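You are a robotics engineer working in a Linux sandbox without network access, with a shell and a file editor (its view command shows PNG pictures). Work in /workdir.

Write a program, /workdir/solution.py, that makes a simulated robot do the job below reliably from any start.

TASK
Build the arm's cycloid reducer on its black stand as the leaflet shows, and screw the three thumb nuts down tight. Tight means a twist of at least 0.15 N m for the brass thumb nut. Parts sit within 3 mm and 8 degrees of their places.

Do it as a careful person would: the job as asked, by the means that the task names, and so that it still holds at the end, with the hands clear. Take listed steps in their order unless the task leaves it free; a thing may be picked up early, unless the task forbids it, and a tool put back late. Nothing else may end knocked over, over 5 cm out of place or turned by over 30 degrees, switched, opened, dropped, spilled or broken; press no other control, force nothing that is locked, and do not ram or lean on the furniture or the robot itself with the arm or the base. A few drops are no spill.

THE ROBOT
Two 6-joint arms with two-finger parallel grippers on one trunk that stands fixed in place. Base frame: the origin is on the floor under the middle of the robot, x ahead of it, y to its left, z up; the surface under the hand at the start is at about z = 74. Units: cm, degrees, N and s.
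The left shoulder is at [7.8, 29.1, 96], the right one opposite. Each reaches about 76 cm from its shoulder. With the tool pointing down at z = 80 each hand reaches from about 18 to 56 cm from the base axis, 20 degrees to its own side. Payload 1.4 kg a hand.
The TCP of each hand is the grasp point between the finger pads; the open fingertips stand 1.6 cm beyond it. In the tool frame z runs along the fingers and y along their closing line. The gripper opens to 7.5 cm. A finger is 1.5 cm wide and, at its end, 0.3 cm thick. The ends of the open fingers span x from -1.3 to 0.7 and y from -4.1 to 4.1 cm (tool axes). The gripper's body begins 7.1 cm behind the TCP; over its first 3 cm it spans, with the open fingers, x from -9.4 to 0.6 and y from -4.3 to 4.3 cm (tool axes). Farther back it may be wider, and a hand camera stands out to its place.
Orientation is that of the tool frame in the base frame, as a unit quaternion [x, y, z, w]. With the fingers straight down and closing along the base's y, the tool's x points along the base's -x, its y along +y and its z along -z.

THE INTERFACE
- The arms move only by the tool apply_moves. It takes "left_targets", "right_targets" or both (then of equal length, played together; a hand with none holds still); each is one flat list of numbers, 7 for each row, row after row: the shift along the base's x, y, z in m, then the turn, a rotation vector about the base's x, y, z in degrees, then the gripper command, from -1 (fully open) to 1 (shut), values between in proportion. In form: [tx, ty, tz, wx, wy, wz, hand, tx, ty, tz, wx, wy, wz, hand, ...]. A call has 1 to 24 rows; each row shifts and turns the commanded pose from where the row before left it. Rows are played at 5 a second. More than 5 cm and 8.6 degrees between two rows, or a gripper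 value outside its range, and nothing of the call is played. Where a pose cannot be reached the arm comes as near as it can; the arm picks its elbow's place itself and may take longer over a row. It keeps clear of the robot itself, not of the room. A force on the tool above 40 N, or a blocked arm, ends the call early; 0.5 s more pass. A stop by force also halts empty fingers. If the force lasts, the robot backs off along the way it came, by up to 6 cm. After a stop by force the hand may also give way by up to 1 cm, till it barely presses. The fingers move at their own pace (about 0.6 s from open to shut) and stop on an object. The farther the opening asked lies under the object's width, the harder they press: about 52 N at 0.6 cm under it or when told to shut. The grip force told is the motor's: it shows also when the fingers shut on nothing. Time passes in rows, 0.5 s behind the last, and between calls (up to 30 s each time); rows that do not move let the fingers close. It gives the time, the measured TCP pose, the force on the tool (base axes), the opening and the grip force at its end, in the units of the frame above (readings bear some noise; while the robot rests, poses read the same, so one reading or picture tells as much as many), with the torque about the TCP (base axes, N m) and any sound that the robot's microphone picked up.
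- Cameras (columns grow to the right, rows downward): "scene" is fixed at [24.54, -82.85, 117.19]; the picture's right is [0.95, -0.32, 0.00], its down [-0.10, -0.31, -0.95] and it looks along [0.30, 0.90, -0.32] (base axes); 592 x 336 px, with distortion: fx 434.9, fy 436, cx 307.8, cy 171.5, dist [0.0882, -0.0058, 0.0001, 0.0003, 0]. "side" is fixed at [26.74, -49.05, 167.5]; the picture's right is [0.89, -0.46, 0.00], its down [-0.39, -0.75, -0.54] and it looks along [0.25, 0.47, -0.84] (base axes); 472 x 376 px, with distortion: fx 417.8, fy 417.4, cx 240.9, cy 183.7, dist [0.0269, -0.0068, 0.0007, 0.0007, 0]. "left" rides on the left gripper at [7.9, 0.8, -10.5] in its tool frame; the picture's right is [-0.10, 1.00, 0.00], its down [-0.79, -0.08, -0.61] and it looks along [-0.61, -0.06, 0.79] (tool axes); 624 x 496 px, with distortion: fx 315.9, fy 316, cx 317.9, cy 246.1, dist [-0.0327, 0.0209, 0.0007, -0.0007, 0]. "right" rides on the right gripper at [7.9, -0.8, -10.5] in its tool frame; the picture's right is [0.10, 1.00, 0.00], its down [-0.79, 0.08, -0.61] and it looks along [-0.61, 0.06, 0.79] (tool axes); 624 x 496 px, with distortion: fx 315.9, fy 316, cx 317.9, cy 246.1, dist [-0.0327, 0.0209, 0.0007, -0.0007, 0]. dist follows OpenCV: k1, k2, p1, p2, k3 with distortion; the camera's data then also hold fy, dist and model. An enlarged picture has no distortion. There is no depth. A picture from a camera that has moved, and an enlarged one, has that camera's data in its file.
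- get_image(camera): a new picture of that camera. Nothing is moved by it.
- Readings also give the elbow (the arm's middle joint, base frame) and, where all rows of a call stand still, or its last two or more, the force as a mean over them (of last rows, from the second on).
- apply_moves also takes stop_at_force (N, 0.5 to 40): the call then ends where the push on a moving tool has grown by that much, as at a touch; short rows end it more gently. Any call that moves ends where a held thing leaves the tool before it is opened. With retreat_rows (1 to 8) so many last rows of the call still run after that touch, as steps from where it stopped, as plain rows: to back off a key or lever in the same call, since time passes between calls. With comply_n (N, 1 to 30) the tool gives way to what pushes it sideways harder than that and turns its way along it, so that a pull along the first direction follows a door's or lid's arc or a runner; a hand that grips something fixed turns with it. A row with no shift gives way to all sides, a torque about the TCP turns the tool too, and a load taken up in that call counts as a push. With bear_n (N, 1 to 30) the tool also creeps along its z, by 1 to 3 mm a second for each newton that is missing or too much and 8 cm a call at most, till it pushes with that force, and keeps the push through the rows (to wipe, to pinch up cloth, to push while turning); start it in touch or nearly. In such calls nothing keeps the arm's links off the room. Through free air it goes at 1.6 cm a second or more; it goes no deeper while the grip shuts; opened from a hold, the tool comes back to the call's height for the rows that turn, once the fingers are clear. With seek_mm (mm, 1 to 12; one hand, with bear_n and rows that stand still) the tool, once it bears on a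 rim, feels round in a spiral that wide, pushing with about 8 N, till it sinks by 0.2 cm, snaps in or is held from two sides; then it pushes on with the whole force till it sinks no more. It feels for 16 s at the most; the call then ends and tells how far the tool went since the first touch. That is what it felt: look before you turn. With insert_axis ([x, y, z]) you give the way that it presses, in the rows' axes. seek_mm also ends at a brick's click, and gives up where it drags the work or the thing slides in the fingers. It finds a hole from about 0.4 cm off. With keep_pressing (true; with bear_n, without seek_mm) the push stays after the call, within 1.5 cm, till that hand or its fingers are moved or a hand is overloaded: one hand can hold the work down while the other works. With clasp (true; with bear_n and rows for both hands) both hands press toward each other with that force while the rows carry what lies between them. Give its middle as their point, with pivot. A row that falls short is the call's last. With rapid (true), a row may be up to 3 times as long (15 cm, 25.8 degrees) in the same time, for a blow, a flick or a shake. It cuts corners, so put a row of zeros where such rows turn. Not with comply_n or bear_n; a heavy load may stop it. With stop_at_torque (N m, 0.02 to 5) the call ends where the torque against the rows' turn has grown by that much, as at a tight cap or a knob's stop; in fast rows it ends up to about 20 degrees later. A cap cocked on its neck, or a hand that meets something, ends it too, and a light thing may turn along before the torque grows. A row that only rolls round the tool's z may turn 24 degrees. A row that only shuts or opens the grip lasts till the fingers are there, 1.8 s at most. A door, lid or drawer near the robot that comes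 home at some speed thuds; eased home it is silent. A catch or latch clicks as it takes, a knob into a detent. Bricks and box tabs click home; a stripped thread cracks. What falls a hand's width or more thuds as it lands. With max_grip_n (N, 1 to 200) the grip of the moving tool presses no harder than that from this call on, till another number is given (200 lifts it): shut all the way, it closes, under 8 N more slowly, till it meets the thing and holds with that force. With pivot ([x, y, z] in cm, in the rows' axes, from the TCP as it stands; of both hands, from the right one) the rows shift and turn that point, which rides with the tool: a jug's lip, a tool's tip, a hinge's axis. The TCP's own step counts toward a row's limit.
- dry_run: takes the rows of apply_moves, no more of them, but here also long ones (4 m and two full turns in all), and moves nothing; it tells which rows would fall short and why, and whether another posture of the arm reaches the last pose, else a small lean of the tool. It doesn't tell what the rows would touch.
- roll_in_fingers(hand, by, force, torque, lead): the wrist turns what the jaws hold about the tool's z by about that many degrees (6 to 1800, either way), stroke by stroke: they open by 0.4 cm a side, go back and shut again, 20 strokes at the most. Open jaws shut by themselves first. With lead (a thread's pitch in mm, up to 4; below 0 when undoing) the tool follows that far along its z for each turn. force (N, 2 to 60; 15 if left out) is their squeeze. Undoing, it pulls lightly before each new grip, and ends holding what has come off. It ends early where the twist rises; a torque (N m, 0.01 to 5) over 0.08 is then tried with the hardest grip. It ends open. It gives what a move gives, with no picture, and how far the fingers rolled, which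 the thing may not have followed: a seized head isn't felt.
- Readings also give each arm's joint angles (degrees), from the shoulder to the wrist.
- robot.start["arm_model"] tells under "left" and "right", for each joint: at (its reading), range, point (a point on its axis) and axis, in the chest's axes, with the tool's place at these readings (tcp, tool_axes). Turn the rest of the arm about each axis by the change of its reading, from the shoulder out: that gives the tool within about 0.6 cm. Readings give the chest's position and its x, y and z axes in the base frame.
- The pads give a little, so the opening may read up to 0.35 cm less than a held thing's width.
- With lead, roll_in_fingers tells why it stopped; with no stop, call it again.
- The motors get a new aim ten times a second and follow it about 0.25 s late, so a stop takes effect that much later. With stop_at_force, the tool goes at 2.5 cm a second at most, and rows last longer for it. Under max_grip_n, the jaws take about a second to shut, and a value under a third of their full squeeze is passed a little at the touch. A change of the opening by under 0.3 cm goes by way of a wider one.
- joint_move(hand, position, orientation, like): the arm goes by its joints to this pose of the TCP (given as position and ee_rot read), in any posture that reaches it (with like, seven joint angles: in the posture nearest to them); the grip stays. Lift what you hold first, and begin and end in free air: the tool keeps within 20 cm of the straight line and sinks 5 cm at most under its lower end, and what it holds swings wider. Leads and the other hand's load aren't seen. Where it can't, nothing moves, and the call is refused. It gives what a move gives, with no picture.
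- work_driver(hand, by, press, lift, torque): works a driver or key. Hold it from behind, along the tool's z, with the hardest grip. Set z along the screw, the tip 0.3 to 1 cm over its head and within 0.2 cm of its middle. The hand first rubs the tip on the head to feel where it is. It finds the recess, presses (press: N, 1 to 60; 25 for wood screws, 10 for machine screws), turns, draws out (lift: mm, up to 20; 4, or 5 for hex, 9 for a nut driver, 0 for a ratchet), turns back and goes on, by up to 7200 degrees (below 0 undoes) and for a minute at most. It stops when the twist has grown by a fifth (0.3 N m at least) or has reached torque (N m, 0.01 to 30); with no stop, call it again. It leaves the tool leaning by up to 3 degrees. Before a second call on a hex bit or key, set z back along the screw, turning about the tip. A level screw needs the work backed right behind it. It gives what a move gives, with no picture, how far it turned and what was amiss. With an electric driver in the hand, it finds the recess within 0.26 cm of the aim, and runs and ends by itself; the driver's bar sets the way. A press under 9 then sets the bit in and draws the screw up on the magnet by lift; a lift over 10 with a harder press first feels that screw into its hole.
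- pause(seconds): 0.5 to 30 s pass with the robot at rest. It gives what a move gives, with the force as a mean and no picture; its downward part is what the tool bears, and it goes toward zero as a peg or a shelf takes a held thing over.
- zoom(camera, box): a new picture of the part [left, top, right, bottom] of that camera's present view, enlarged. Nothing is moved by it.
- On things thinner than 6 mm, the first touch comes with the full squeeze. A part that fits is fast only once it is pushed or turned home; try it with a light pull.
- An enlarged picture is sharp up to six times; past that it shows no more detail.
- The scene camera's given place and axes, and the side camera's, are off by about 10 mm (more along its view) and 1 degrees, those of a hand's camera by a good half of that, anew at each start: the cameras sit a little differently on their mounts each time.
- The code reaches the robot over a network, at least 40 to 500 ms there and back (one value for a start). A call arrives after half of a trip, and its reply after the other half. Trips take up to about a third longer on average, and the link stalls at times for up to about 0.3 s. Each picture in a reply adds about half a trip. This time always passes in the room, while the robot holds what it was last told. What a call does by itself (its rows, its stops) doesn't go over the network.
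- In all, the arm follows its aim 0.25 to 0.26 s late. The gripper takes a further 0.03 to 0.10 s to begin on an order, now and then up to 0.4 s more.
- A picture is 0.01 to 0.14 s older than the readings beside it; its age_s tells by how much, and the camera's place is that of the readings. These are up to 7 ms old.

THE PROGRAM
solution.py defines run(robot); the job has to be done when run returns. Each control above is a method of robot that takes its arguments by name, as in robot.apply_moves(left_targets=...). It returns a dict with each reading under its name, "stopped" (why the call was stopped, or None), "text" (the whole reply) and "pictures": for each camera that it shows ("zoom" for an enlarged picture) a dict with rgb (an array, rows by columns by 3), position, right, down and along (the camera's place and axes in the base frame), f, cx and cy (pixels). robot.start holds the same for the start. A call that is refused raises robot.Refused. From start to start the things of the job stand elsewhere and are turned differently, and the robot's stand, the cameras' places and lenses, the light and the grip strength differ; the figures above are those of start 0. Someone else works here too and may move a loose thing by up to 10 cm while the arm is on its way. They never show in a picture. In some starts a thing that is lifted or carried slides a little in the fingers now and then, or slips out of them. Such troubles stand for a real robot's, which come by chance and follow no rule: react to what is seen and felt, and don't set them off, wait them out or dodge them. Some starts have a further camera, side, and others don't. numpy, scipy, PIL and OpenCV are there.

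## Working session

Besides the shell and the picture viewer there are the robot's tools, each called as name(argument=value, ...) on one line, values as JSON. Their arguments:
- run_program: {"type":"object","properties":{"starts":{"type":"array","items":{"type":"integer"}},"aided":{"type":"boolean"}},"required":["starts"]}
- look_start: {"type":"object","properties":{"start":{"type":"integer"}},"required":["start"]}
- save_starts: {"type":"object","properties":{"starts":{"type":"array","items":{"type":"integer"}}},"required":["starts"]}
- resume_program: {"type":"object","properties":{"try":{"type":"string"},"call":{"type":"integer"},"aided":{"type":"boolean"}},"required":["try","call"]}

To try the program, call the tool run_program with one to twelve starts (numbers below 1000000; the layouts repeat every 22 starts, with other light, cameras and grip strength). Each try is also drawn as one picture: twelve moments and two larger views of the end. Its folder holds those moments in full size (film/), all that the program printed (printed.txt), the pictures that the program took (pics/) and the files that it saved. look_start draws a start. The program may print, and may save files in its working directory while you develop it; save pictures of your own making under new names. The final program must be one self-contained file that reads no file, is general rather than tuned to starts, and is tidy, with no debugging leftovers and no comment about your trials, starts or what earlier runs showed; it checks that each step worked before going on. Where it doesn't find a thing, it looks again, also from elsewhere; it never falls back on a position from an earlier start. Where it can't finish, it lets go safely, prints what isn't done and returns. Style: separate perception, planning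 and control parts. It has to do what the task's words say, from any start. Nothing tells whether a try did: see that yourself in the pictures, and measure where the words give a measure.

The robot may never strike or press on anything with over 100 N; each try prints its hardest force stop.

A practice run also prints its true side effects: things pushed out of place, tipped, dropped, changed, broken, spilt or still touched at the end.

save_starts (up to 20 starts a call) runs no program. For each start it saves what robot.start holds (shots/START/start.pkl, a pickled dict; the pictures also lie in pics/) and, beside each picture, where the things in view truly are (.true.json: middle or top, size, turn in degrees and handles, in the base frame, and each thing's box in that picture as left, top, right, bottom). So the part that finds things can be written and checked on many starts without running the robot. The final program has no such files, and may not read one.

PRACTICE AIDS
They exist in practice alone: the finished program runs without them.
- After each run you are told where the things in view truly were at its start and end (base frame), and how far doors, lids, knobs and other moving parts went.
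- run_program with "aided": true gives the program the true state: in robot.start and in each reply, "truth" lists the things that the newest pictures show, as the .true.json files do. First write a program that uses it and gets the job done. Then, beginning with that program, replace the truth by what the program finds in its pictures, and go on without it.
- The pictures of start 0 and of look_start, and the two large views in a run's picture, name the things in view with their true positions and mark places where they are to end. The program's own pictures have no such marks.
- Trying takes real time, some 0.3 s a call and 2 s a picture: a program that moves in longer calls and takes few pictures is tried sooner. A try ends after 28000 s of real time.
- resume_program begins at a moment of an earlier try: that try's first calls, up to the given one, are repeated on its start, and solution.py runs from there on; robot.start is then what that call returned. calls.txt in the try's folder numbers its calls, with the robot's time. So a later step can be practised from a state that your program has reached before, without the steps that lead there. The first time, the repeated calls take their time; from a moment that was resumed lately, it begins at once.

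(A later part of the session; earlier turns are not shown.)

View /workdir/v/a.png

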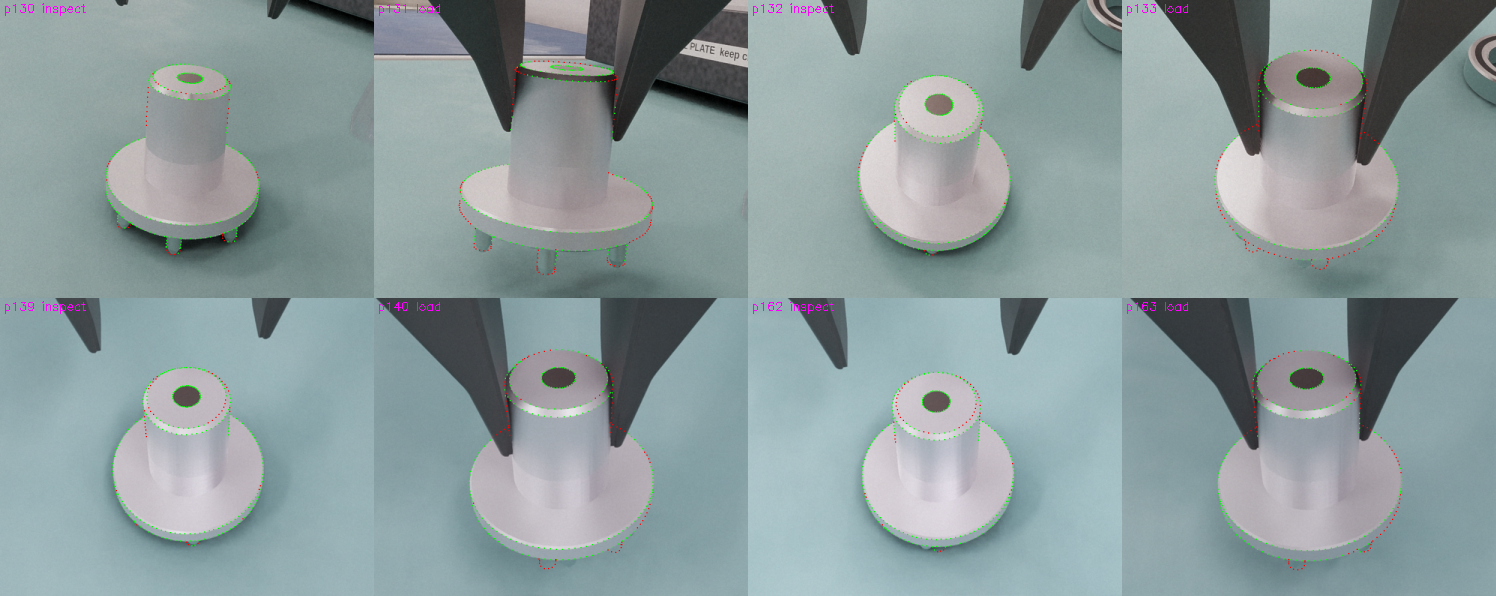

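```bash
cd /workdir && wc -l src/*.py && cat src/00_head.py src/10_geom.py src/20_body.py src/25_things.py
```

```text
    20 src/00_head.py
   160 src/10_geom.py
    97 src/20_body.py
   174 src/25_things.py
   196 src/30_vision.py
    69 src/34_calibration.py
   344 src/36_detect.py
   316 src/40_plan.py
   211 src/50_arm.py
   237 src/55_scout.py
   264 src/60_job.py
  2088 total
"""Assembles the cycloid reducer on its stand and tightens the three thumb nuts.

The file has five parts: geometry, models of the things, perception, planning and control;
the job itself comes last. Lengths are in cm, angles in radians, poses are 4 x 4 matrices.
"""
import itertools

import cv2
import numpy as np
from scipy.optimize import least_squares
from scipy.spatial import ConvexHull
from scipy.spatial.transform import Rotation

cv2.setNumThreads(1)


class Setback(Exception):
    """A step did not work; another attempt may."""


# ======================================================================================
# Geometry
# ======================================================================================

DEG = np.pi / 180
EX, EY, EZ = np.eye(3)
HANDS = ("left", "right")


def turn(vector):
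    """Rotation matrix of a rotation vector."""
    return cv2.Rodrigues(np.asarray(vector, float))[0]


def turn_vector(matrix):
    return Rotation.from_matrix(matrix[:3, :3]).as_rotvec()


def pose(rotation=None, place=(0, 0, 0)):
    result = np.eye(4)
    if rotation is not None:
        result[:3, :3] = rotation
    result[:3, 3] = place
    return result


def upright(place, yaw=0.0):
    return pose(turn(EZ * yaw), place)


def inverse(frame):
    return pose(frame[:3, :3].T, -frame[:3, :3].T @ frame[:3, 3])


def carry(frame, points):
    """Points given in a frame, expressed in that frame's parent."""
    return np.asarray(points, float) @ frame[:3, :3].T + frame[:3, 3]


def shifted(frame, shift):
    return pose(frame[:3, :3], frame[:3, 3] + shift)


def nudged(frame, step):
    """The frame after a shift (step[:3]) and a turn (step[3:]) in its own axes."""
    return frame @ pose(turn(step[3:]), step[:3])


def difference(frame, other):
    """The step that nudges the frame onto the other."""
    relative = inverse(frame) @ other
    return np.r_[relative[:3, 3], turn_vector(relative)]


def between(first, last, share):
    return nudged(first, difference(first, last) * share)


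def length(vectors):
    return np.linalg.norm(vectors, axis=-1)


def unit(vectors):
    return vectors / np.maximum(length(vectors), 1e-9)[..., None]


def heading(vector):
    return np.arctan2(vector[1], vector[0])


def toward(angle):
    return np.stack([np.cos(angle), np.sin(angle), np.zeros_like(angle)], -1)


def wrap(angle, period=2 * np.pi):
    return (angle + period / 2) % period - period / 2


def lean(frame):
    """Angle between the frame's z axis and its parent's."""
    return np.arccos(np.clip(frame[2, 2], -1, 1))


def hand_axes(yaw, tilt, roll=0.0):
    """Tool orientation with the fingers tilted from straight down toward the heading yaw."""
    return turn(EZ * yaw) @ turn(-EY * tilt) @ np.diag([-1.0, 1.0, -1.0]) @ turn(EZ * roll)


class Kinematics:
    """One arm. Its joints are: base turn, shoulder, elbow, wrist pitch, wrist yaw and roll."""

    AXES = np.array([EZ, EY, EY, EY, EZ, EX])
    LINKS = np.array([[2, 0, 0], [0, 0, 26.4], [24.5, 0, 6], [7.4, 0, 0], [0, 0, 0], [16.63, 0, -4.4]])
    TOOL = np.array([[0.0, 0, 1], [0, 1, 0], [-1, 0, 0]])

    def __init__(self, hand):
        self.side = 1 if hand == "left" else -1
        self.base = np.array([6.0, 30.0 * self.side, 96.0])
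        self.limits = DEG * np.array([[-145, 145], [-88, 118], [-76, 85], [-88, 88], [-88, 88], [-118, 118]])
        along = unit(np.array([-0.609, -0.06 * self.side, 0.791]))
        right = unit(np.cross(along, EZ))
        self.mount = pose(np.c_[right, np.cross(along, right), along], [7.94, 0.78 * self.side, -10.46])

    def from_reading(self, angles):
        turn_, shoulder, _, elbow, pitch, yaw, roll = angles
        return DEG * np.array([-self.side * turn_, shoulder, elbow - 90, pitch,
                               self.side * (yaw - 90), -self.side * roll])

    def chain(self, joints):
        """Each joint's place and axis, and the tool's pose."""
        rotation, place = np.eye(3), self.base
        places, axes = np.empty((6, 3)), np.empty((6, 3))
        for index in range(6):
            places[index], axes[index] = place, rotation @ self.AXES[index]
            rotation = rotation @ turn(self.AXES[index] * joints[index])
            place = place + rotation @ self.LINKS[index]
        return places, axes, pose(rotation @ self.TOOL, place)

    def forward(self, joints):
        return self.chain(joints)[2]

    def jacobian(self, joints, point):
        """How a point that rides with the tool, and the tool's orientation, move with each joint."""
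        places, axes, _ = self.chain(joints)
        return np.r_[np.cross(axes, point - places).T, axes.T]

    def load(self, joints):
        """Roughly the torque in N m that the arm's weight puts on each joint."""
        places, axes, tool = self.chain(joints)
        centres = np.array([places[1:3].mean(0), places[2:4].mean(0), places[4], carry(tool, [-4.4, 0, -10])])
        weights = np.array([0.137, 0.098, 0.078, 0.078])[:, None] * (np.arange(6) < np.c_[[2, 3, 4, 6]])
        levers = centres[:, None] - places
        return (weights * (levers[..., 0] * axes[:, 1] - levers[..., 1] * axes[:, 0])).sum(0)

    def solve(self, tool):
        """Joint angles for tool poses (one or an array of them); NaN where out of reach."""
        axes = tool[..., :3, :3] @ self.TOOL.T
        wrist = tool[..., :3, 3] - axes @ self.LINKS[5] - self.base
        base = np.arctan2(wrist[..., 1], wrist[..., 0])
        cos, sin = np.cos(base)[..., None], np.sin(base)[..., None]
        ahead = cos * axes[..., 0, :] + sin * axes[..., 1, :]
        across = cos * axes[..., 1, :] - sin * axes[..., 0, :]
        pitch = np.arctan2(-axes[..., 2, 0], ahead[..., 0])
        yaw = np.arcsin(np.clip(across[..., 0], -1, 1))
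        roll = np.arctan2(-across[..., 2], across[..., 1])
        out = length(wrist[..., :2]) - self.LINKS[0, 0] - self.LINKS[3, 0] * np.cos(pitch)
        up = wrist[..., 2] + self.LINKS[3, 0] * np.sin(pitch)
        upper, lower, span = length(self.LINKS[1]), length(self.LINKS[2]), np.hypot(out, up)
        with np.errstate(invalid="ignore"):
            bend = np.arccos((span ** 2 - upper ** 2 - lower ** 2) / (2 * upper * lower))
        shoulder = np.arctan2(out, up) - np.arctan2(lower * np.sin(bend), upper + lower * np.cos(bend))
        elbow = bend - np.arctan2(self.LINKS[2, 0], self.LINKS[2, 2])
        return np.stack([base, shoulder, elbow, pitch - shoulder - elbow, yaw, roll], -1)

    def room(self, joints):
        """The smallest angle that any joint has left to its limit; negative if there is none."""
        left = np.minimum(joints - self.limits[:, 0], self.limits[:, 1] - joints)
        return np.nan_to_num(left, nan=-1.0).min(-1)


# ======================================================================================
# Models of the things
# ======================================================================================

class Shape:
    """What a thing looks like (edges) and what room it takes (upright tubes, convex blocks)."""

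    def __init__(self, step=0.1):
        self.step = step
        self.points, self.tangents, self.bright = np.zeros((3, 0, 3))
        self.walls = np.zeros((0, 4))
        self.tubes = np.zeros((0, 6))
        self.blocks = []

    def curve(self, points, tangents, bright=0.0):
        """Edge samples; bright points to the brighter side where that is known."""
        self.points = np.vstack([self.points, points])
        self.tangents = np.vstack([self.tangents, np.broadcast_to(tangents, points.shape)])
        self.bright = np.vstack([self.bright, np.broadcast_to(bright, points.shape)])
        return self

    def ring(self, radius, height, at=(0, 0), outside=0, count=None):
        """A level circular edge; outside is 1 if it is brighter outside, -1 if inside."""
        count = count or max(12, int(2 * np.pi * radius / self.step))
        outward = toward((np.arange(count) + 0.5) * 2 * np.pi / count)
        return self.curve([at[0], at[1], height] + radius * outward, np.cross(EZ, outward), outside * outward)

    def line(self, start, end, bright=0.0, count=None):
        start, end = np.asarray(start, float), np.asarray(end, float)
        count = count or max(2, int(length(end - start) / self.step))
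        shares = (np.arange(count)[:, None] + 0.5) / count
        return self.curve(start + shares * (end - start), unit(end - start), bright)

    def tube(self, inner, outer, low, high, at=(0, 0)):
        self.tubes = np.vstack([self.tubes, [at[0], at[1], inner, outer, low, high]])
        return self

    def wall(self, radius, low, high, at=(0, 0), count=None):
        """The two straight outlines of an upright cylinder."""
        count = count or max(2, int((high - low) / self.step))
        heights = low + (np.arange(count) + 0.5) / count * (high - low)
        self.walls = np.vstack([self.walls] + [[at[0], at[1], z, side * radius] for z in heights for side in (1, -1)])
        return self

    def block(self, corners):
        self.blocks.append(np.unique(ConvexHull(corners).equations.round(6), axis=0))
        return self

    def add(self, other, frame=np.eye(4), edges=True):
        """Takes in another shape that stands upright at the given pose."""
        def moved(rows):
            return np.c_[rows[:, :2] @ frame[:2, :2].T + frame[:2, 3], rows[:, 2:]]

        if edges:
            self.curve(carry(frame, other.points), other.tangents @ frame[:3, :3].T, other.bright @ frame[:3, :3].T)
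            self.walls = np.vstack([self.walls, moved(other.walls) + [0, 0, frame[2, 3], 0]])
        self.tubes = np.vstack([self.tubes, moved(other.tubes) + [0, 0, 0, 0, frame[2, 3], frame[2, 3]]])
        self.blocks += [planes @ inverse(frame) for planes in other.blocks]
        return self

    def edges(self, eye):
        """Points, tangents and bright sides of all edges for an eye given in the thing's frame."""
        if not len(self.walls):
            return self.points, self.tangents, self.bright
        centres, radii = self.walls[:, :3], self.walls[:, 3]
        sight = eye[:2] - centres[:, :2]
        spread = np.sign(radii) * np.arccos(np.minimum(np.abs(radii) / length(sight), 1))
        outline = centres + np.abs(radii)[:, None] * toward(heading(sight.T) + spread)
        return (np.vstack([self.points, outline]), np.vstack([self.tangents, np.tile(EZ, (len(radii), 1))]),
                np.vstack([self.bright, np.zeros_like(outline)]))

    def hides(self, points, eye, margin):
        """Which of the points this thing, grown by the margin, hides from the eye."""
        rays = eye - points
        rays[np.abs(rays) < 1e-9] = 1e-9
        hidden = np.zeros(len(points), bool)
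        if len(self.tubes):
            x, y, inner, outer, low, high = self.tubes.T[:, :, None]
            ends = np.stack([low - margin - points[:, 2], high + margin - points[:, 2]]) / rays[:, 2]
            enter, leave = np.maximum(ends.min(0), 0), np.minimum(ends.max(0), 1)
            dx, dy = points[:, 0] - x, points[:, 1] - y
            nearest = np.clip(-(dx * rays[:, 0] + dy * rays[:, 1]) / (rays[:, :2] ** 2).sum(1), enter, leave)
            radii = [np.hypot(dx + at * rays[:, 0], dy + at * rays[:, 1]) for at in (nearest, enter, leave)]
            hidden = ((enter < leave) & (radii[0] < outer + margin)
                      & (np.maximum(radii[1], radii[2]) > inner - margin)).any(0)
        for planes in self.blocks:
            rate = rays @ planes[:, :3].T + 1e-12
            crossing = -(points @ planes[:, :3].T + planes[:, 3] - margin) / rate
            enter = np.where(rate < 0, crossing, 0).max(1).clip(0)
            hidden |= enter < np.where(rate > 0, crossing, 1).min(1)
        return hidden


def box_corners(low, high):
    return np.array(list(itertools.product(*zip(low, high))), float)


TABLE = 74.0
PLATE_HEIGHT = 6.2
TRAY_HEIGHT = 1.0
BEAM = np.array([[-8, -43.2, 80.3], [16.5, 43.2, 86.1]])  # the bar that carries the arms
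ECCENTRICITY = 0.2
PINS = 3.4 * toward(np.arange(8) * np.pi / 4)
STUDS = 6.2 * toward(np.arange(3) * 2 * np.pi / 3)
PIN_TOP, SHAFT_TOP, SPIGOT_TOP, STUD_TOP = 1.2, 0.98, 2.3, 4.0
THREAD_START, THREAD_END, PITCH = 3.3, 2.7, 0.1  # heights of a nut's underside, and its way per turn


def stand_shape():
    """Origin: the middle of the plate's top. The x axis points at the stud that faces an edge."""
    shape = Shape(0.15)
    for at in PINS:
        shape.ring(0.3, 1.066, at, -1, 14).ring(0.183, 1.21, at, 0, 10).ring(0.3, 0, at, 1, 10)
        shape.wall(0.3, 0.1, 0.9, at, 3).tube(0, 0.3, 0, 1.066, at).tube(0, 0.183, 0, 1.21, at)
    for at in STUDS:
        shape.wall(0.3, 2.7, 3.7, at, 6).ring(0.2, 4.01, at, 0, 10).ring(0.3, 2.72, at, 0, 12)
        shape.tube(0, 0.3, 0, 3.89, at)
    shape.ring(0.255, 2.2, outside=-1, count=14).ring(0.155, SPIGOT_TOP, count=10)
    shape.tube(0, 0.255, 0, 2.2).tube(0, 0.155, 0, SPIGOT_TOP)
    for outward in toward(np.arange(4) * np.pi / 2):
        along = np.cross(EZ, outward)
        corner, middle = 6.6 * (outward + along), 7.786 * outward - 0.135 * EZ
        shape.ring(0.449, 0.016, corner, -1, 20).ring(0.197, 0.016, corner, 1, 12)
        shape.line(middle - 7 * along, middle + 7 * along, outward, 25)
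    return shape.block(box_corners([-7.7, -7.7, -0.8], [7.7, 7.7, -0.1]))


def shaft_shape():
    """The motor's shaft; its flat faces -x."""
    arc = toward(np.linspace(-2.2, 2.2, 24))
    shape = Shape(0.03).curve(0.39 * arc + SHAFT_TOP * EZ, np.cross(EZ, arc), -arc)
    shape.line([-0.27, -0.28, SHAFT_TOP], [-0.27, 0.28, SHAFT_TOP], EX, 24)
    return shape.tube(0, 0.255, 0, 2.25)


def sleeve(radius, bore, height, chamfer, countersink):
    shape = Shape(max(0.08, radius / 12))
    shape.tube(bore, radius, chamfer, height - max(chamfer, countersink))
    shape.tube(bore + countersink, radius - chamfer, 0, height).wall(radius, 0.15, height - 0.15, count=10)
    shape.ring(radius, height - chamfer).ring(radius - chamfer, height).ring(radius, chamfer)
    return shape.ring(bore + countersink, height).ring(bore, height - countersink)


def bearing_shape(radius, bore, height, seal):
    shape = sleeve(radius, bore, height, 0.082, 0.094)
    return shape.ring(seal[0], height + 0.006, outside=-1).ring(seal[1], height + 0.006, outside=1)


def cam_shapes():
    core = Shape(0.08).ring(0.85, 1).ring(0.85, 0).wall(0.85, 0.1, 0.9).tube(0, 0.85, 0, 0.9).tube(0.7, 0.85, 0, 1)
    hole, flat = (-ECCENTRICITY, 0), -ECCENTRICITY - 0.283
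    marks = Shape(0.07).ring(0.48, 1, hole).ring(0.417, 0.937, hole)
    return core, marks.line([flat, -0.27, 0.96], [flat, 0.27, 0.96], count=14)


def disc_shape():
    angles = (np.arange(140) + 0.5) * 2 * np.pi / 140
    outward = unit(3.4 * toward(angles) + 8 * ECCENTRICITY * toward(8 * angles))
    outline = 3.4 * toward(angles) + ECCENTRICITY * toward(8 * angles) - 0.63 * outward
    shape = Shape(0.14).curve(outline + EZ, np.cross(EZ, outward)).curve(outline, np.cross(EZ, outward))
    shape.ring(1.323, 0.95).ring(1.374, 1).tube(1.323, 2.56, 0, 0.93)
    for lobe in toward(np.arange(7) * 2 * np.pi / 7):
        shape.ring(0.437, 0.95, 2.004 * lobe).ring(0.489, 1, 2.004 * lobe).tube(0, 0.85, 0, 0.93, 2.11 * lobe)
    return shape


def flange_shapes():
    core = Shape(0.14).ring(2.4, 0.735).ring(2.4, 1.135).ring(1.252, 4.177).ring(1.129, 4.3)
    core.ring(0.394, 4.3, outside=1, count=40).wall(1.252, 2.6, 4.0)
    core.tube(0, 2.4, 0.735, 1.135).tube(0, 1.252, 1.1, 4.177).tube(0, 1.129, 1.1, 4.3)
    marks = Shape()
    for at in 2.0 * toward(np.arange(7) * 2 * np.pi / 7):
        marks.wall(0.2, 0.08, 0.65, at, 6).ring(0.2, 0.06, at).tube(0, 0.2, 0.06, 0.735, at)
    return core, marks


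def cover_shapes():
    core = Shape(0.17).ring(2.6, 0.8).ring(2.6, 2.05).ring(1.37, 2.05).wall(2.6, 0.9, 2.0).tube(1.37, 2.6, 0.8, 2.05)
    marks, corners = Shape(0.2), []
    for stud, following in zip(STUDS, np.roll(STUDS, -1, 0)):
        arc, outward = toward(heading(stud) + np.linspace(-1, 1, 9) * np.pi / 3), 1.09 * unit(stud + following)
        for level in (0 * EZ, 0.8 * EZ):
            marks.line(stud + outward + level, following + outward + level)
            marks.curve(stud + 1.09 * arc + level, np.cross(EZ, arc))
            corners.extend(stud + 1.09 * arc[::2] + level)
        marks.ring(0.47, 0.8, stud)
        for share in (0.2, 0.55, 0.8, 1):
            marks.tube(0, 4.15 - 3.1 * share, 0, 0.8, share * stud)
    return core, marks.block(corners)


def nut_shape():
    shape = Shape(0.1).ring(1.147, 1.4).ring(1.166, 0.35).wall(1.183, 0.47, 1.23).ring(0.79, 0)
    shape.ring(0.407, 1.4, count=30).ring(0.33, 1.285, count=30)
    return shape.tube(0.33, 1.166, 0.35, 1.285).tube(0.407, 1.147, 0.35, 1.4).tube(0.33, 0.79, 0, 0.35)


class Kind:
    """A sort of part. Its frame lies in the middle of its underside.

    shapes: the round core, and the marks that tell how it is turned. fold: the order of its symmetry,
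    0 if it is round. grip: the width between the fingers and the height of their tips. face: the
    colour of its top, and the radii between which that colour lies.
    """

    def __init__(self, name, count, radius, height, shapes, fold, grip, face):
        self.name, self.count, self.radius, self.height, self.fold = name, count, radius, height, fold
        self.width, self.grip_height = grip
        self.colour, *self.face = face
        core, marks = shapes if isinstance(shapes, tuple) else (shapes, None)
        self.core = core
        self.shape = Shape().add(core).add(marks or Shape())
        self.marks = marks and marks.add(core, edges=False)
        self.size = np.hypot(2 * radius, height)


CAM = Kind("eccentric cam", 1, 0.85, 1.0, cam_shapes(), 1, (1.7, 0.2), ("warm", 0.5, 0.85))
SMALL_BEARING = Kind("small red bearing", 1, 1.3, 1.0, bearing_shape(1.3, 0.867, 1.004, (1.027, 1.167)),
                     0, (2.6, 0.2), ("warm", 1.027, 1.167))
DISC = Kind("lobed disc", 1, 2.97, 1.0, disc_shape(), 7, (5.75, 0.2), ("warm", 1.33, 2.6))
ROLLER = Kind("bronze roller", 8, 0.6, 1.8, sleeve(0.6, 0.318, 1.805, 0.112, 0.07),
              0, (1.2, 0.65), ("warm", 0.33, 0.6))
FLANGE = Kind("output flange", 1, 2.4, 4.3, flange_shapes(), 7, (2.5, 2.2), ("white", 0.394, 1.2))
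LARGE_BEARING = Kind("large black bearing", 1, 2.1, 1.1, bearing_shape(2.1, 1.271, 1.107, (1.576, 1.847)),
                     0, (4.2, 0.25), ("dark", 1.576, 1.847))
SPACER = Kind("white spacer", 3, 0.8, 1.9, sleeve(0.8, 0.327, 1.905, 0.054, 0.087),
              0, (1.6, 0.5), ("white", 0.33, 0.8))
COVER = Kind("cover", 1, 7.3, 2.1, cover_shapes(), 3, (5.2, 1.0), ("blue", 1.37, 2.6))
NUT = Kind("brass thumb nut", 3, 1.2, 1.4, nut_shape(), 0, (2.4, 0.35), ("warm", 0.36, 1.16))
KINDS = (CAM, SMALL_BEARING, DISC, ROLLER, FLANGE, LARGE_BEARING, SPACER, COVER, NUT)
GEAR = (CAM, SMALL_BEARING, DISC)

FINGERTIP = np.array([[0.65, 0, 1.6], [-0.63, 0, 1.6]])
FINGER_SECTIONS = np.array([[1.6, -0.63, 0.3], [-1.15, -3.0, 0.78], [-5.0, -7.2, 2.36]])  # z, back x, thickness
LENS = 315.9, np.array([317.9, 246.1]), np.array([624, 496])


def finger_shape(gap):
    """Both fingers in the tool's frame."""
    shape = Shape()
    corners = np.array([[0.65, 0.011, 1.6], [-0.627, 0, 1.59], [-2.632, 0.029, -0.8], [-4.234, 0.176, -2.4],
                        [0.596, 0.18, 1.502], [0.547, 0.27, 1.6], [0.538, 0.759, -1.147], [0.524, 2.356, -5.0]])
    sections = [box_corners([back, 0, z], [0.68, thickness, z]) for z, back, thickness in FINGER_SECTIONS]
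    for side in (1, -1):
        def placed(points):
            return (points + EY * gap / 2) * [1, side, 1]

        front, back, waist, root, tip, *outer = placed(corners)
        shape.line(front, back, -side * EY, 12).line(back, waist, -side * EY, 20).line(waist, root, -side * EY, 12)
        shape.line(tip - 0.06 * EY, tip + 0.06 * EY, EZ, 6)
        shape.line(*outer[:2], side * EY, 24).line(*outer[1:], side * EY, 30)
        shape.block(placed(np.vstack(sections[:2]))).block(placed(np.vstack(sections[1:])))
    return shape.block(box_corners([-9.4, -5.5, -12], [0.6, 5.5, -5]))


def hand_points(gap, mount):
    """Points on the hand's skin in the tool's frame, and the berth that each of them needs."""
    points = []
    for z in (1.6, 1.2, 0.7, 0.1, -0.5, -1.15, -2.0, -3.0, -4.0, -5.0):
        back, thickness = (np.interp(-z, -FINGER_SECTIONS[:, 0], FINGER_SECTIONS[:, k]) for k in (1, 2))
        across = np.linspace(back, 0.68, 3 if z > 1 else 5)
        section = [(x, thickness) for x in across] + [(back, 0), (0.68, 0)]
        points += [(x, side * (gap / 2 + y), z, 0.15 + 0.05 * (1.6 - z)) for x, y in section for side in (1, -1)]
    body = itertools.product((-9.4, -4.4, 0.6), np.linspace(-5, 5, 5), (-5.5, -10))
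    wrist = [[-4.4, 0, z] + 3.5 * outward for z in (-14, -19) for outward in toward(np.arange(6) * np.pi / 3)]
    camera = carry(mount, list(itertools.product((-1.2, 1.2), (-0.3, 1.2), (-2.7, -1.5, -0.3))))
    stalk = np.linspace(camera.mean(0), [0, 0, -12], 6)
    points += [(*point, 0.6) for point in (*body, *wrist, *camera, *stalk)]
    return np.array(points)[:, :3], np.array(points)[:, 3]
```

```bash
cd /workdir && cat src/30_vision.py src/34_calibration.py
```

```text
# ======================================================================================
# Perception
# ======================================================================================

BLOOM = 0.0055  # a part looks nearer than it is by this share of its distance


class View:
    """An undistorted picture with its camera's lens and pose."""

    def __init__(self, picture, camera):
        self.rgb = np.ascontiguousarray(picture["rgb"], np.uint8)
        self.focus = float(picture["f"])
        self.centre = np.array([picture["cx"], picture["cy"]], float)
        self.size = np.array(self.rgb.shape[1::-1])
        self.camera = camera
        self.smooth = cv2.GaussianBlur(self.rgb.astype(np.float32), (0, 0), 0.6)
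        self._grain = {}

    @property
    def eye(self):
        return self.camera[:3, 3]

    def pixels(self, local):
        """Pixels of points given in the camera's frame."""
        return local[..., :2] / np.maximum(local[..., 2:], 1e-3) * self.focus + self.centre

    def project(self, points):
        return self.pixels(carry(inverse(self.camera), points))

    def shows(self, pixels, border=3):
        return ((pixels >= border) & (pixels < self.size - 1 - border)).all(-1)

    def sees(self, points, others):
        """Which points are in the picture and not behind one of the other things (shape, pose)."""
        seen = self.shows(self.project(points))
        for shape, frame in others:
            seen[seen] = ~shape.hides(carry(inverse(frame), points[seen]), carry(inverse(frame), self.eye), 0.1)
        return seen

    def rays(self, pixels):
        flat = (np.asarray(pixels, float) - self.centre) / self.focus
        return np.concatenate([flat, np.ones_like(flat[..., :1])], -1) @ self.camera[:3, :3].T

    def on_level(self, pixels, height):
        rays = self.rays(pixels)
        return self.eye + rays * (height - self.eye[2]) / np.minimum(rays[..., 2:], -1e-3)

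    def colours(self, pixels):
        grid = np.asarray(pixels, np.float32)
        rows = grid.reshape(len(grid), -1, 2)
        found = cv2.remap(self.smooth, rows, None, cv2.INTER_LINEAR, borderMode=cv2.BORDER_REPLICATE)
        return found.reshape(grid.shape[:-1] + (3,))

    def grain(self, shrink):
        """The edge directions in a shrunk copy of the picture."""
        if shrink not in self._grain:
            width, height = self.size // shrink
            whole = self.smooth[:height * shrink, :width * shrink]
            self._grain[shrink] = edge_directions(cv2.resize(whole, (width, height), interpolation=cv2.INTER_AREA))
        return self._grain[shrink]


def edge_directions(colours):
    """Edge directions as double-angle vectors of length up to one."""
    gx, gy = cv2.Scharr(colours, -1, 1, 0) / 32, cv2.Scharr(colours, -1, 0, 1) / 32
    xx, yy, xy = (cv2.transform(a * b, np.ones((1, 3))) for a, b in ((gx, gx), (gy, gy), (gx, gy)))
    total = xx + yy + 7.0 ** 2
    return cv2.GaussianBlur(np.dstack([(xx - yy) / total, 2 * xy / total]), (0, 0), 0.6)


class Outline:
    """The edges of a shape at a pose that a view should show, given what stands in the way."""

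    def __init__(self, view, shape, frame, others=(), border=3):
        points, tangents, bright = shape.edges(carry(inverse(frame), view.eye))
        self.relative = inverse(view.camera) @ frame
        pixels = view.pixels(carry(self.relative, points))
        index = np.nonzero(view.shows(pixels, border))[0]
        index = index[~shape.hides(points[index], carry(inverse(frame), view.eye), -0.012)]
        for other, where in others:
            back = inverse(where)
            index = index[~other.hides(carry(back @ frame, points[index]), carry(back, view.eye), 0.04)]
        self.index, self.points, self.pixels = index, points[index], pixels[index]
        along = unit(view.pixels(carry(self.relative, self.points + 0.01 * tangents[index])) - self.pixels)
        self.normals = along[:, ::-1] * [1, -1]
        brighter = view.pixels(carry(self.relative, self.points + 0.01 * bright[index])) - self.pixels
        self.signs = np.sign((brighter * self.normals).sum(1).round(6))

    def crossings(self, view, reach, keep=5):
        """Offsets along each normal at which the picture has an edge, and a weight for each."""
        offsets = np.arange(-reach - 1.5, reach + 1.75, 0.5)
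        grid = self.pixels[:, None] + offsets[:, None] * self.normals[:, None]
        along = (self.normals[:, ::-1] * [1, -1])[:, None]
        profile = sum(view.colours(grid + side * along) for side in (-1, 0, 1)) / 3
        slope = profile[:, 2:] - profile[:, :-2]
        slope = (slope[:, :-2] + 2 * slope[:, 1:-1] + slope[:, 2:]) / 4
        strength = length(slope) * (slope.sum(2) * self.signs[:, None] >= 0)
        before, here, after = strength[:, :-2], strength[:, 1:-1], strength[:, 2:]
        peaks = np.where((here > before) & (here >= after) & (here > 2.5), here, 0)
        places = offsets[3:-3] + 0.25 * (after - before) / np.maximum(2 * here - before - after, 1e-6)
        best = np.argsort(-peaks, 1)[:, :keep]
        peaks, places = np.take_along_axis(peaks, best, 1), np.take_along_axis(places, best, 1)
        return np.where(peaks > 0, places, 0), peaks ** 2 / (peaks ** 2 + 9.0 ** 2)


class Fit:
    """A thing's pose as found in a picture. support is the share of its edges that were seen."""

    def __init__(self, frame, support=0.0, count=0, spread=None):
        self.frame, self.support, self.count = frame, support, count
        self.spread = np.eye(6) if spread is None else spread


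def leeway(shift, tilt, yaw):
    """Covariance of a pose in its own axes, from standard deviations."""
    deviations = np.r_[np.broadcast_to(shift, 3), np.broadcast_to(tilt, 2), yaw]
    return np.diag(np.maximum(deviations, 1e-5) ** 2)


def search(view, shape, frames, radius, others=(), shrink=2, keep=1):
    """Slides the outline of each pose over the picture; gives the best (score, pose) pairs."""
    reach = int(radius / shrink) + 1
    grain = cv2.copyMakeBorder(view.grain(shrink), *[reach + 1] * 4, cv2.BORDER_CONSTANT, value=0)
    found = []
    for frame in frames:
        outline = Outline(view, shape, frame, others)
        if len(outline.points) < 12:
            continue
        cells = np.round((outline.pixels + 0.5) / shrink - 0.5).astype(int)
        low, high = cells.min(0), cells.max(0) + 1
        template = np.zeros((high[1] - low[1], high[0] - low[0], 2), np.float32)
        x, y = outline.normals.T
        np.add.at(template, (cells[:, 1] - low[1], cells[:, 0] - low[0]), np.c_[x * x - y * y, 2 * x * y])
        window = grain[low[1] + 1:high[1] + 2 * reach + 1, low[0] + 1:high[0] + 2 * reach + 1]
        _, score, _, at = cv2.minMaxLoc(cv2.matchTemplate(window, template, cv2.TM_CCORR))
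        depth = carry(outline.relative, outline.points.mean(0))[2]
        shift = view.camera[:3, :2] @ (np.array(at) - reach) * shrink * depth / view.focus
        found.append((score / len(cells), shifted(frame, shift)))
    return sorted(found, key=lambda pair: -pair[0])[:keep]


def refine(view, shape, frame, spread, others=(), expected=None, reaches=(6, 3)):
    """Fits a pose to the picture's edges. spread is its covariance about the expected pose."""
    expected = frame if expected is None else expected
    prior = np.linalg.inv(spread)
    for reach in reaches:
        outline = Outline(view, shape, frame, others)
        if len(outline.points) < 12:
            return Fit(frame)
        offsets, strengths = outline.crossings(view, reach)
        rows = np.arange(len(offsets))
        for width in np.geomspace(reach / 2, max(reach / 6, 0.55), 5):
            relative = inverse(view.camera) @ frame
            local = carry(relative, outline.points)
            misses = offsets - ((view.pixels(local) - outline.pixels) * outline.normals).sum(1)[:, None]
            weights = strengths * np.exp(-0.5 * (misses / width) ** 2)
            chosen = weights.argmax(1)
            weight, miss = weights[rows, chosen], misses[rows, chosen]
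            pull = np.c_[outline.normals, -(outline.normals * local[:, :2]).sum(1) / local[:, 2]]
            pull = (pull * view.focus / local[:, 2:]) @ relative[:3, :3]
            jacobian = np.c_[pull, np.cross(outline.points, pull)]
            information = jacobian.T @ (weight[:, None] * jacobian) + prior
            step = np.linalg.solve(information, jacobian.T @ (weight * miss) - prior @ difference(expected, frame))
            frame = nudged(frame, step)
    support = (strengths * np.exp(-0.5 * (misses / 0.7) ** 2)).max(1).mean()
    return Fit(frame, support, len(rows), np.linalg.inv(information))


def at_depths(view, frame, offsets):
    """Copies of a pose moved along the line of sight."""
    sight = unit(frame[:3, 3] - view.eye)
    return [shifted(frame, sight * offset) for offset in offsets]


def locate(view, shape, frames, radius, spread, others=(), shrink=2, keep=2):
    """The best fit near any of the given poses; radius is how far off they may be, in pixels."""
    fits = [refine(view, shape, frame, spread, others, reaches=(3 * shrink, 3))
            for _, frame in search(view, shape, frames, radius, others, shrink, keep)]
    return max(fits, key=lambda fit: fit.support, default=Fit(frames[0]))


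def best_turns(view, marks, frame, period, others=(), keep=2):
    """Copies of a pose turned about its axis so that the marks fall on edges, the best first."""
    step, scores = 2 * DEG, []
    frames = [frame @ upright((0, 0, 0), yaw) for yaw in np.arange(-period / 2, period / 2, step)]
    width = max(1.0, 0.5 * step * length(marks.points[:, :2]).max() * view.focus / length(frame[:3, 3] - view.eye))
    for turned in frames:
        outline = Outline(view, marks, turned, others)
        offsets, strengths = outline.crossings(view, np.ceil(2 * width)) if len(outline.points) else np.zeros((2, 1, 1))
        scores.append((strengths * np.exp(-0.5 * (offsets / width) ** 2)).max(1).sum() / (len(offsets) + 3))
    scores = np.array(scores)
    peaks = (scores >= np.roll(scores, 1)) & (scores >= np.roll(scores, -1))
    return [frames[index] for index in np.argsort(-scores * peaks)[:keep]]


class ArmModel:
    """Where an arm's fingers and camera truly are at given motor angles.

    errors: an offset for each joint, its give under load, and a last small step of the tool.
    """

    SPREAD = np.r_[[3 * DEG] * 6, DEG * np.array([0, 0.1, 0.15, 0.8, 0.8, 0.8]), [0.15] * 3, [0.6 * DEG] * 3]

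    def __init__(self, hand):
        self.kinematics = Kinematics(hand)
        self.mount = self.kinematics.mount
        self.errors = np.zeros(len(self.SPREAD))

    def tool(self, joints):
        bent = joints + self.errors[:6] + self.errors[6:12] * self.kinematics.load(joints)
        return nudged(self.kinematics.forward(bent), self.errors[12:])

    def camera(self, joints):
        return self.tool(joints) @ self.mount

    def jacobian(self, joints, point):
        return self.kinematics.jacobian(joints + self.errors[:6], point)

    def rough_joints(self, tools):
        """Motor angles for one pose or an array of them, leaving out the give under load."""
        return self.kinematics.solve(tools @ inverse(nudged(np.eye(4), self.errors[12:]))) - self.errors[:6]

    def joints(self, tool):
        rough = self.rough_joints(tool)
        return rough - self.errors[6:12] * self.kinematics.load(np.nan_to_num(rough))

    def room(self, tools):
        return self.kinematics.room(self.rough_joints(tools))

    def fit_mount(self, picture, gap):
        """Finds from the fingers in its picture how the camera sits on the hand."""
        view = View(picture, self.kinematics.mount)
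        guesses = at_depths(view, np.eye(4), np.arange(-2.5, 2.6, 0.25))
        fit = locate(view, finger_shape(gap), guesses, 70, leeway(0.6, 0.01, 0.01), keep=3)
        if fit.support > 0.6:
            self.mount = inverse(fit.frame) @ view.camera
        note("mount", fit.support, difference(self.kinematics.mount, self.mount))  #dev
        return fit.support > 0.6


def calibrate(sightings, stand):
    """Fits the arms' errors to sightings (model, motor angles, stand seen from the camera).

    Gives the stand's pose that goes with them.
    """
    models = list(dict.fromkeys(model for model, _, _ in sightings))

    def apply(values):
        for model, errors in zip(models, np.split(values[4:], len(models))):
            model.errors = errors * ArmModel.SPREAD
        place = np.r_[stand[:2, 3] + 5 * values[:2], TABLE + PLATE_HEIGHT + 0.02 * values[2]]
        return upright(place, heading(stand[:, 0]) + 0.3 * values[3])

    def misfit(values):
        frame = apply(values)
        misses = np.array([difference(frame, model.camera(joints) @ seen) for model, joints, seen in sightings])
        misses /= [0.1, 0.1, 0.06, 0.003, 0.003, 0.003]
        return np.r_[(misses / (1 + (misses / 4) ** 2) ** 0.25).ravel(), values]

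    result = least_squares(misfit, np.zeros(4 + len(models) * len(ArmModel.SPREAD)), max_nfev=25, ftol=1e-3)
    note("calibration", len(sightings), result.fun[:6 * len(sightings)].reshape(-1, 6).std(0), [apply(result.x)[:3, 3]] + [m.errors / np.r_[[DEG] * 12, 1, 1, 1, [DEG] * 3] for m in models])  #dev
    return apply(result.x)
```

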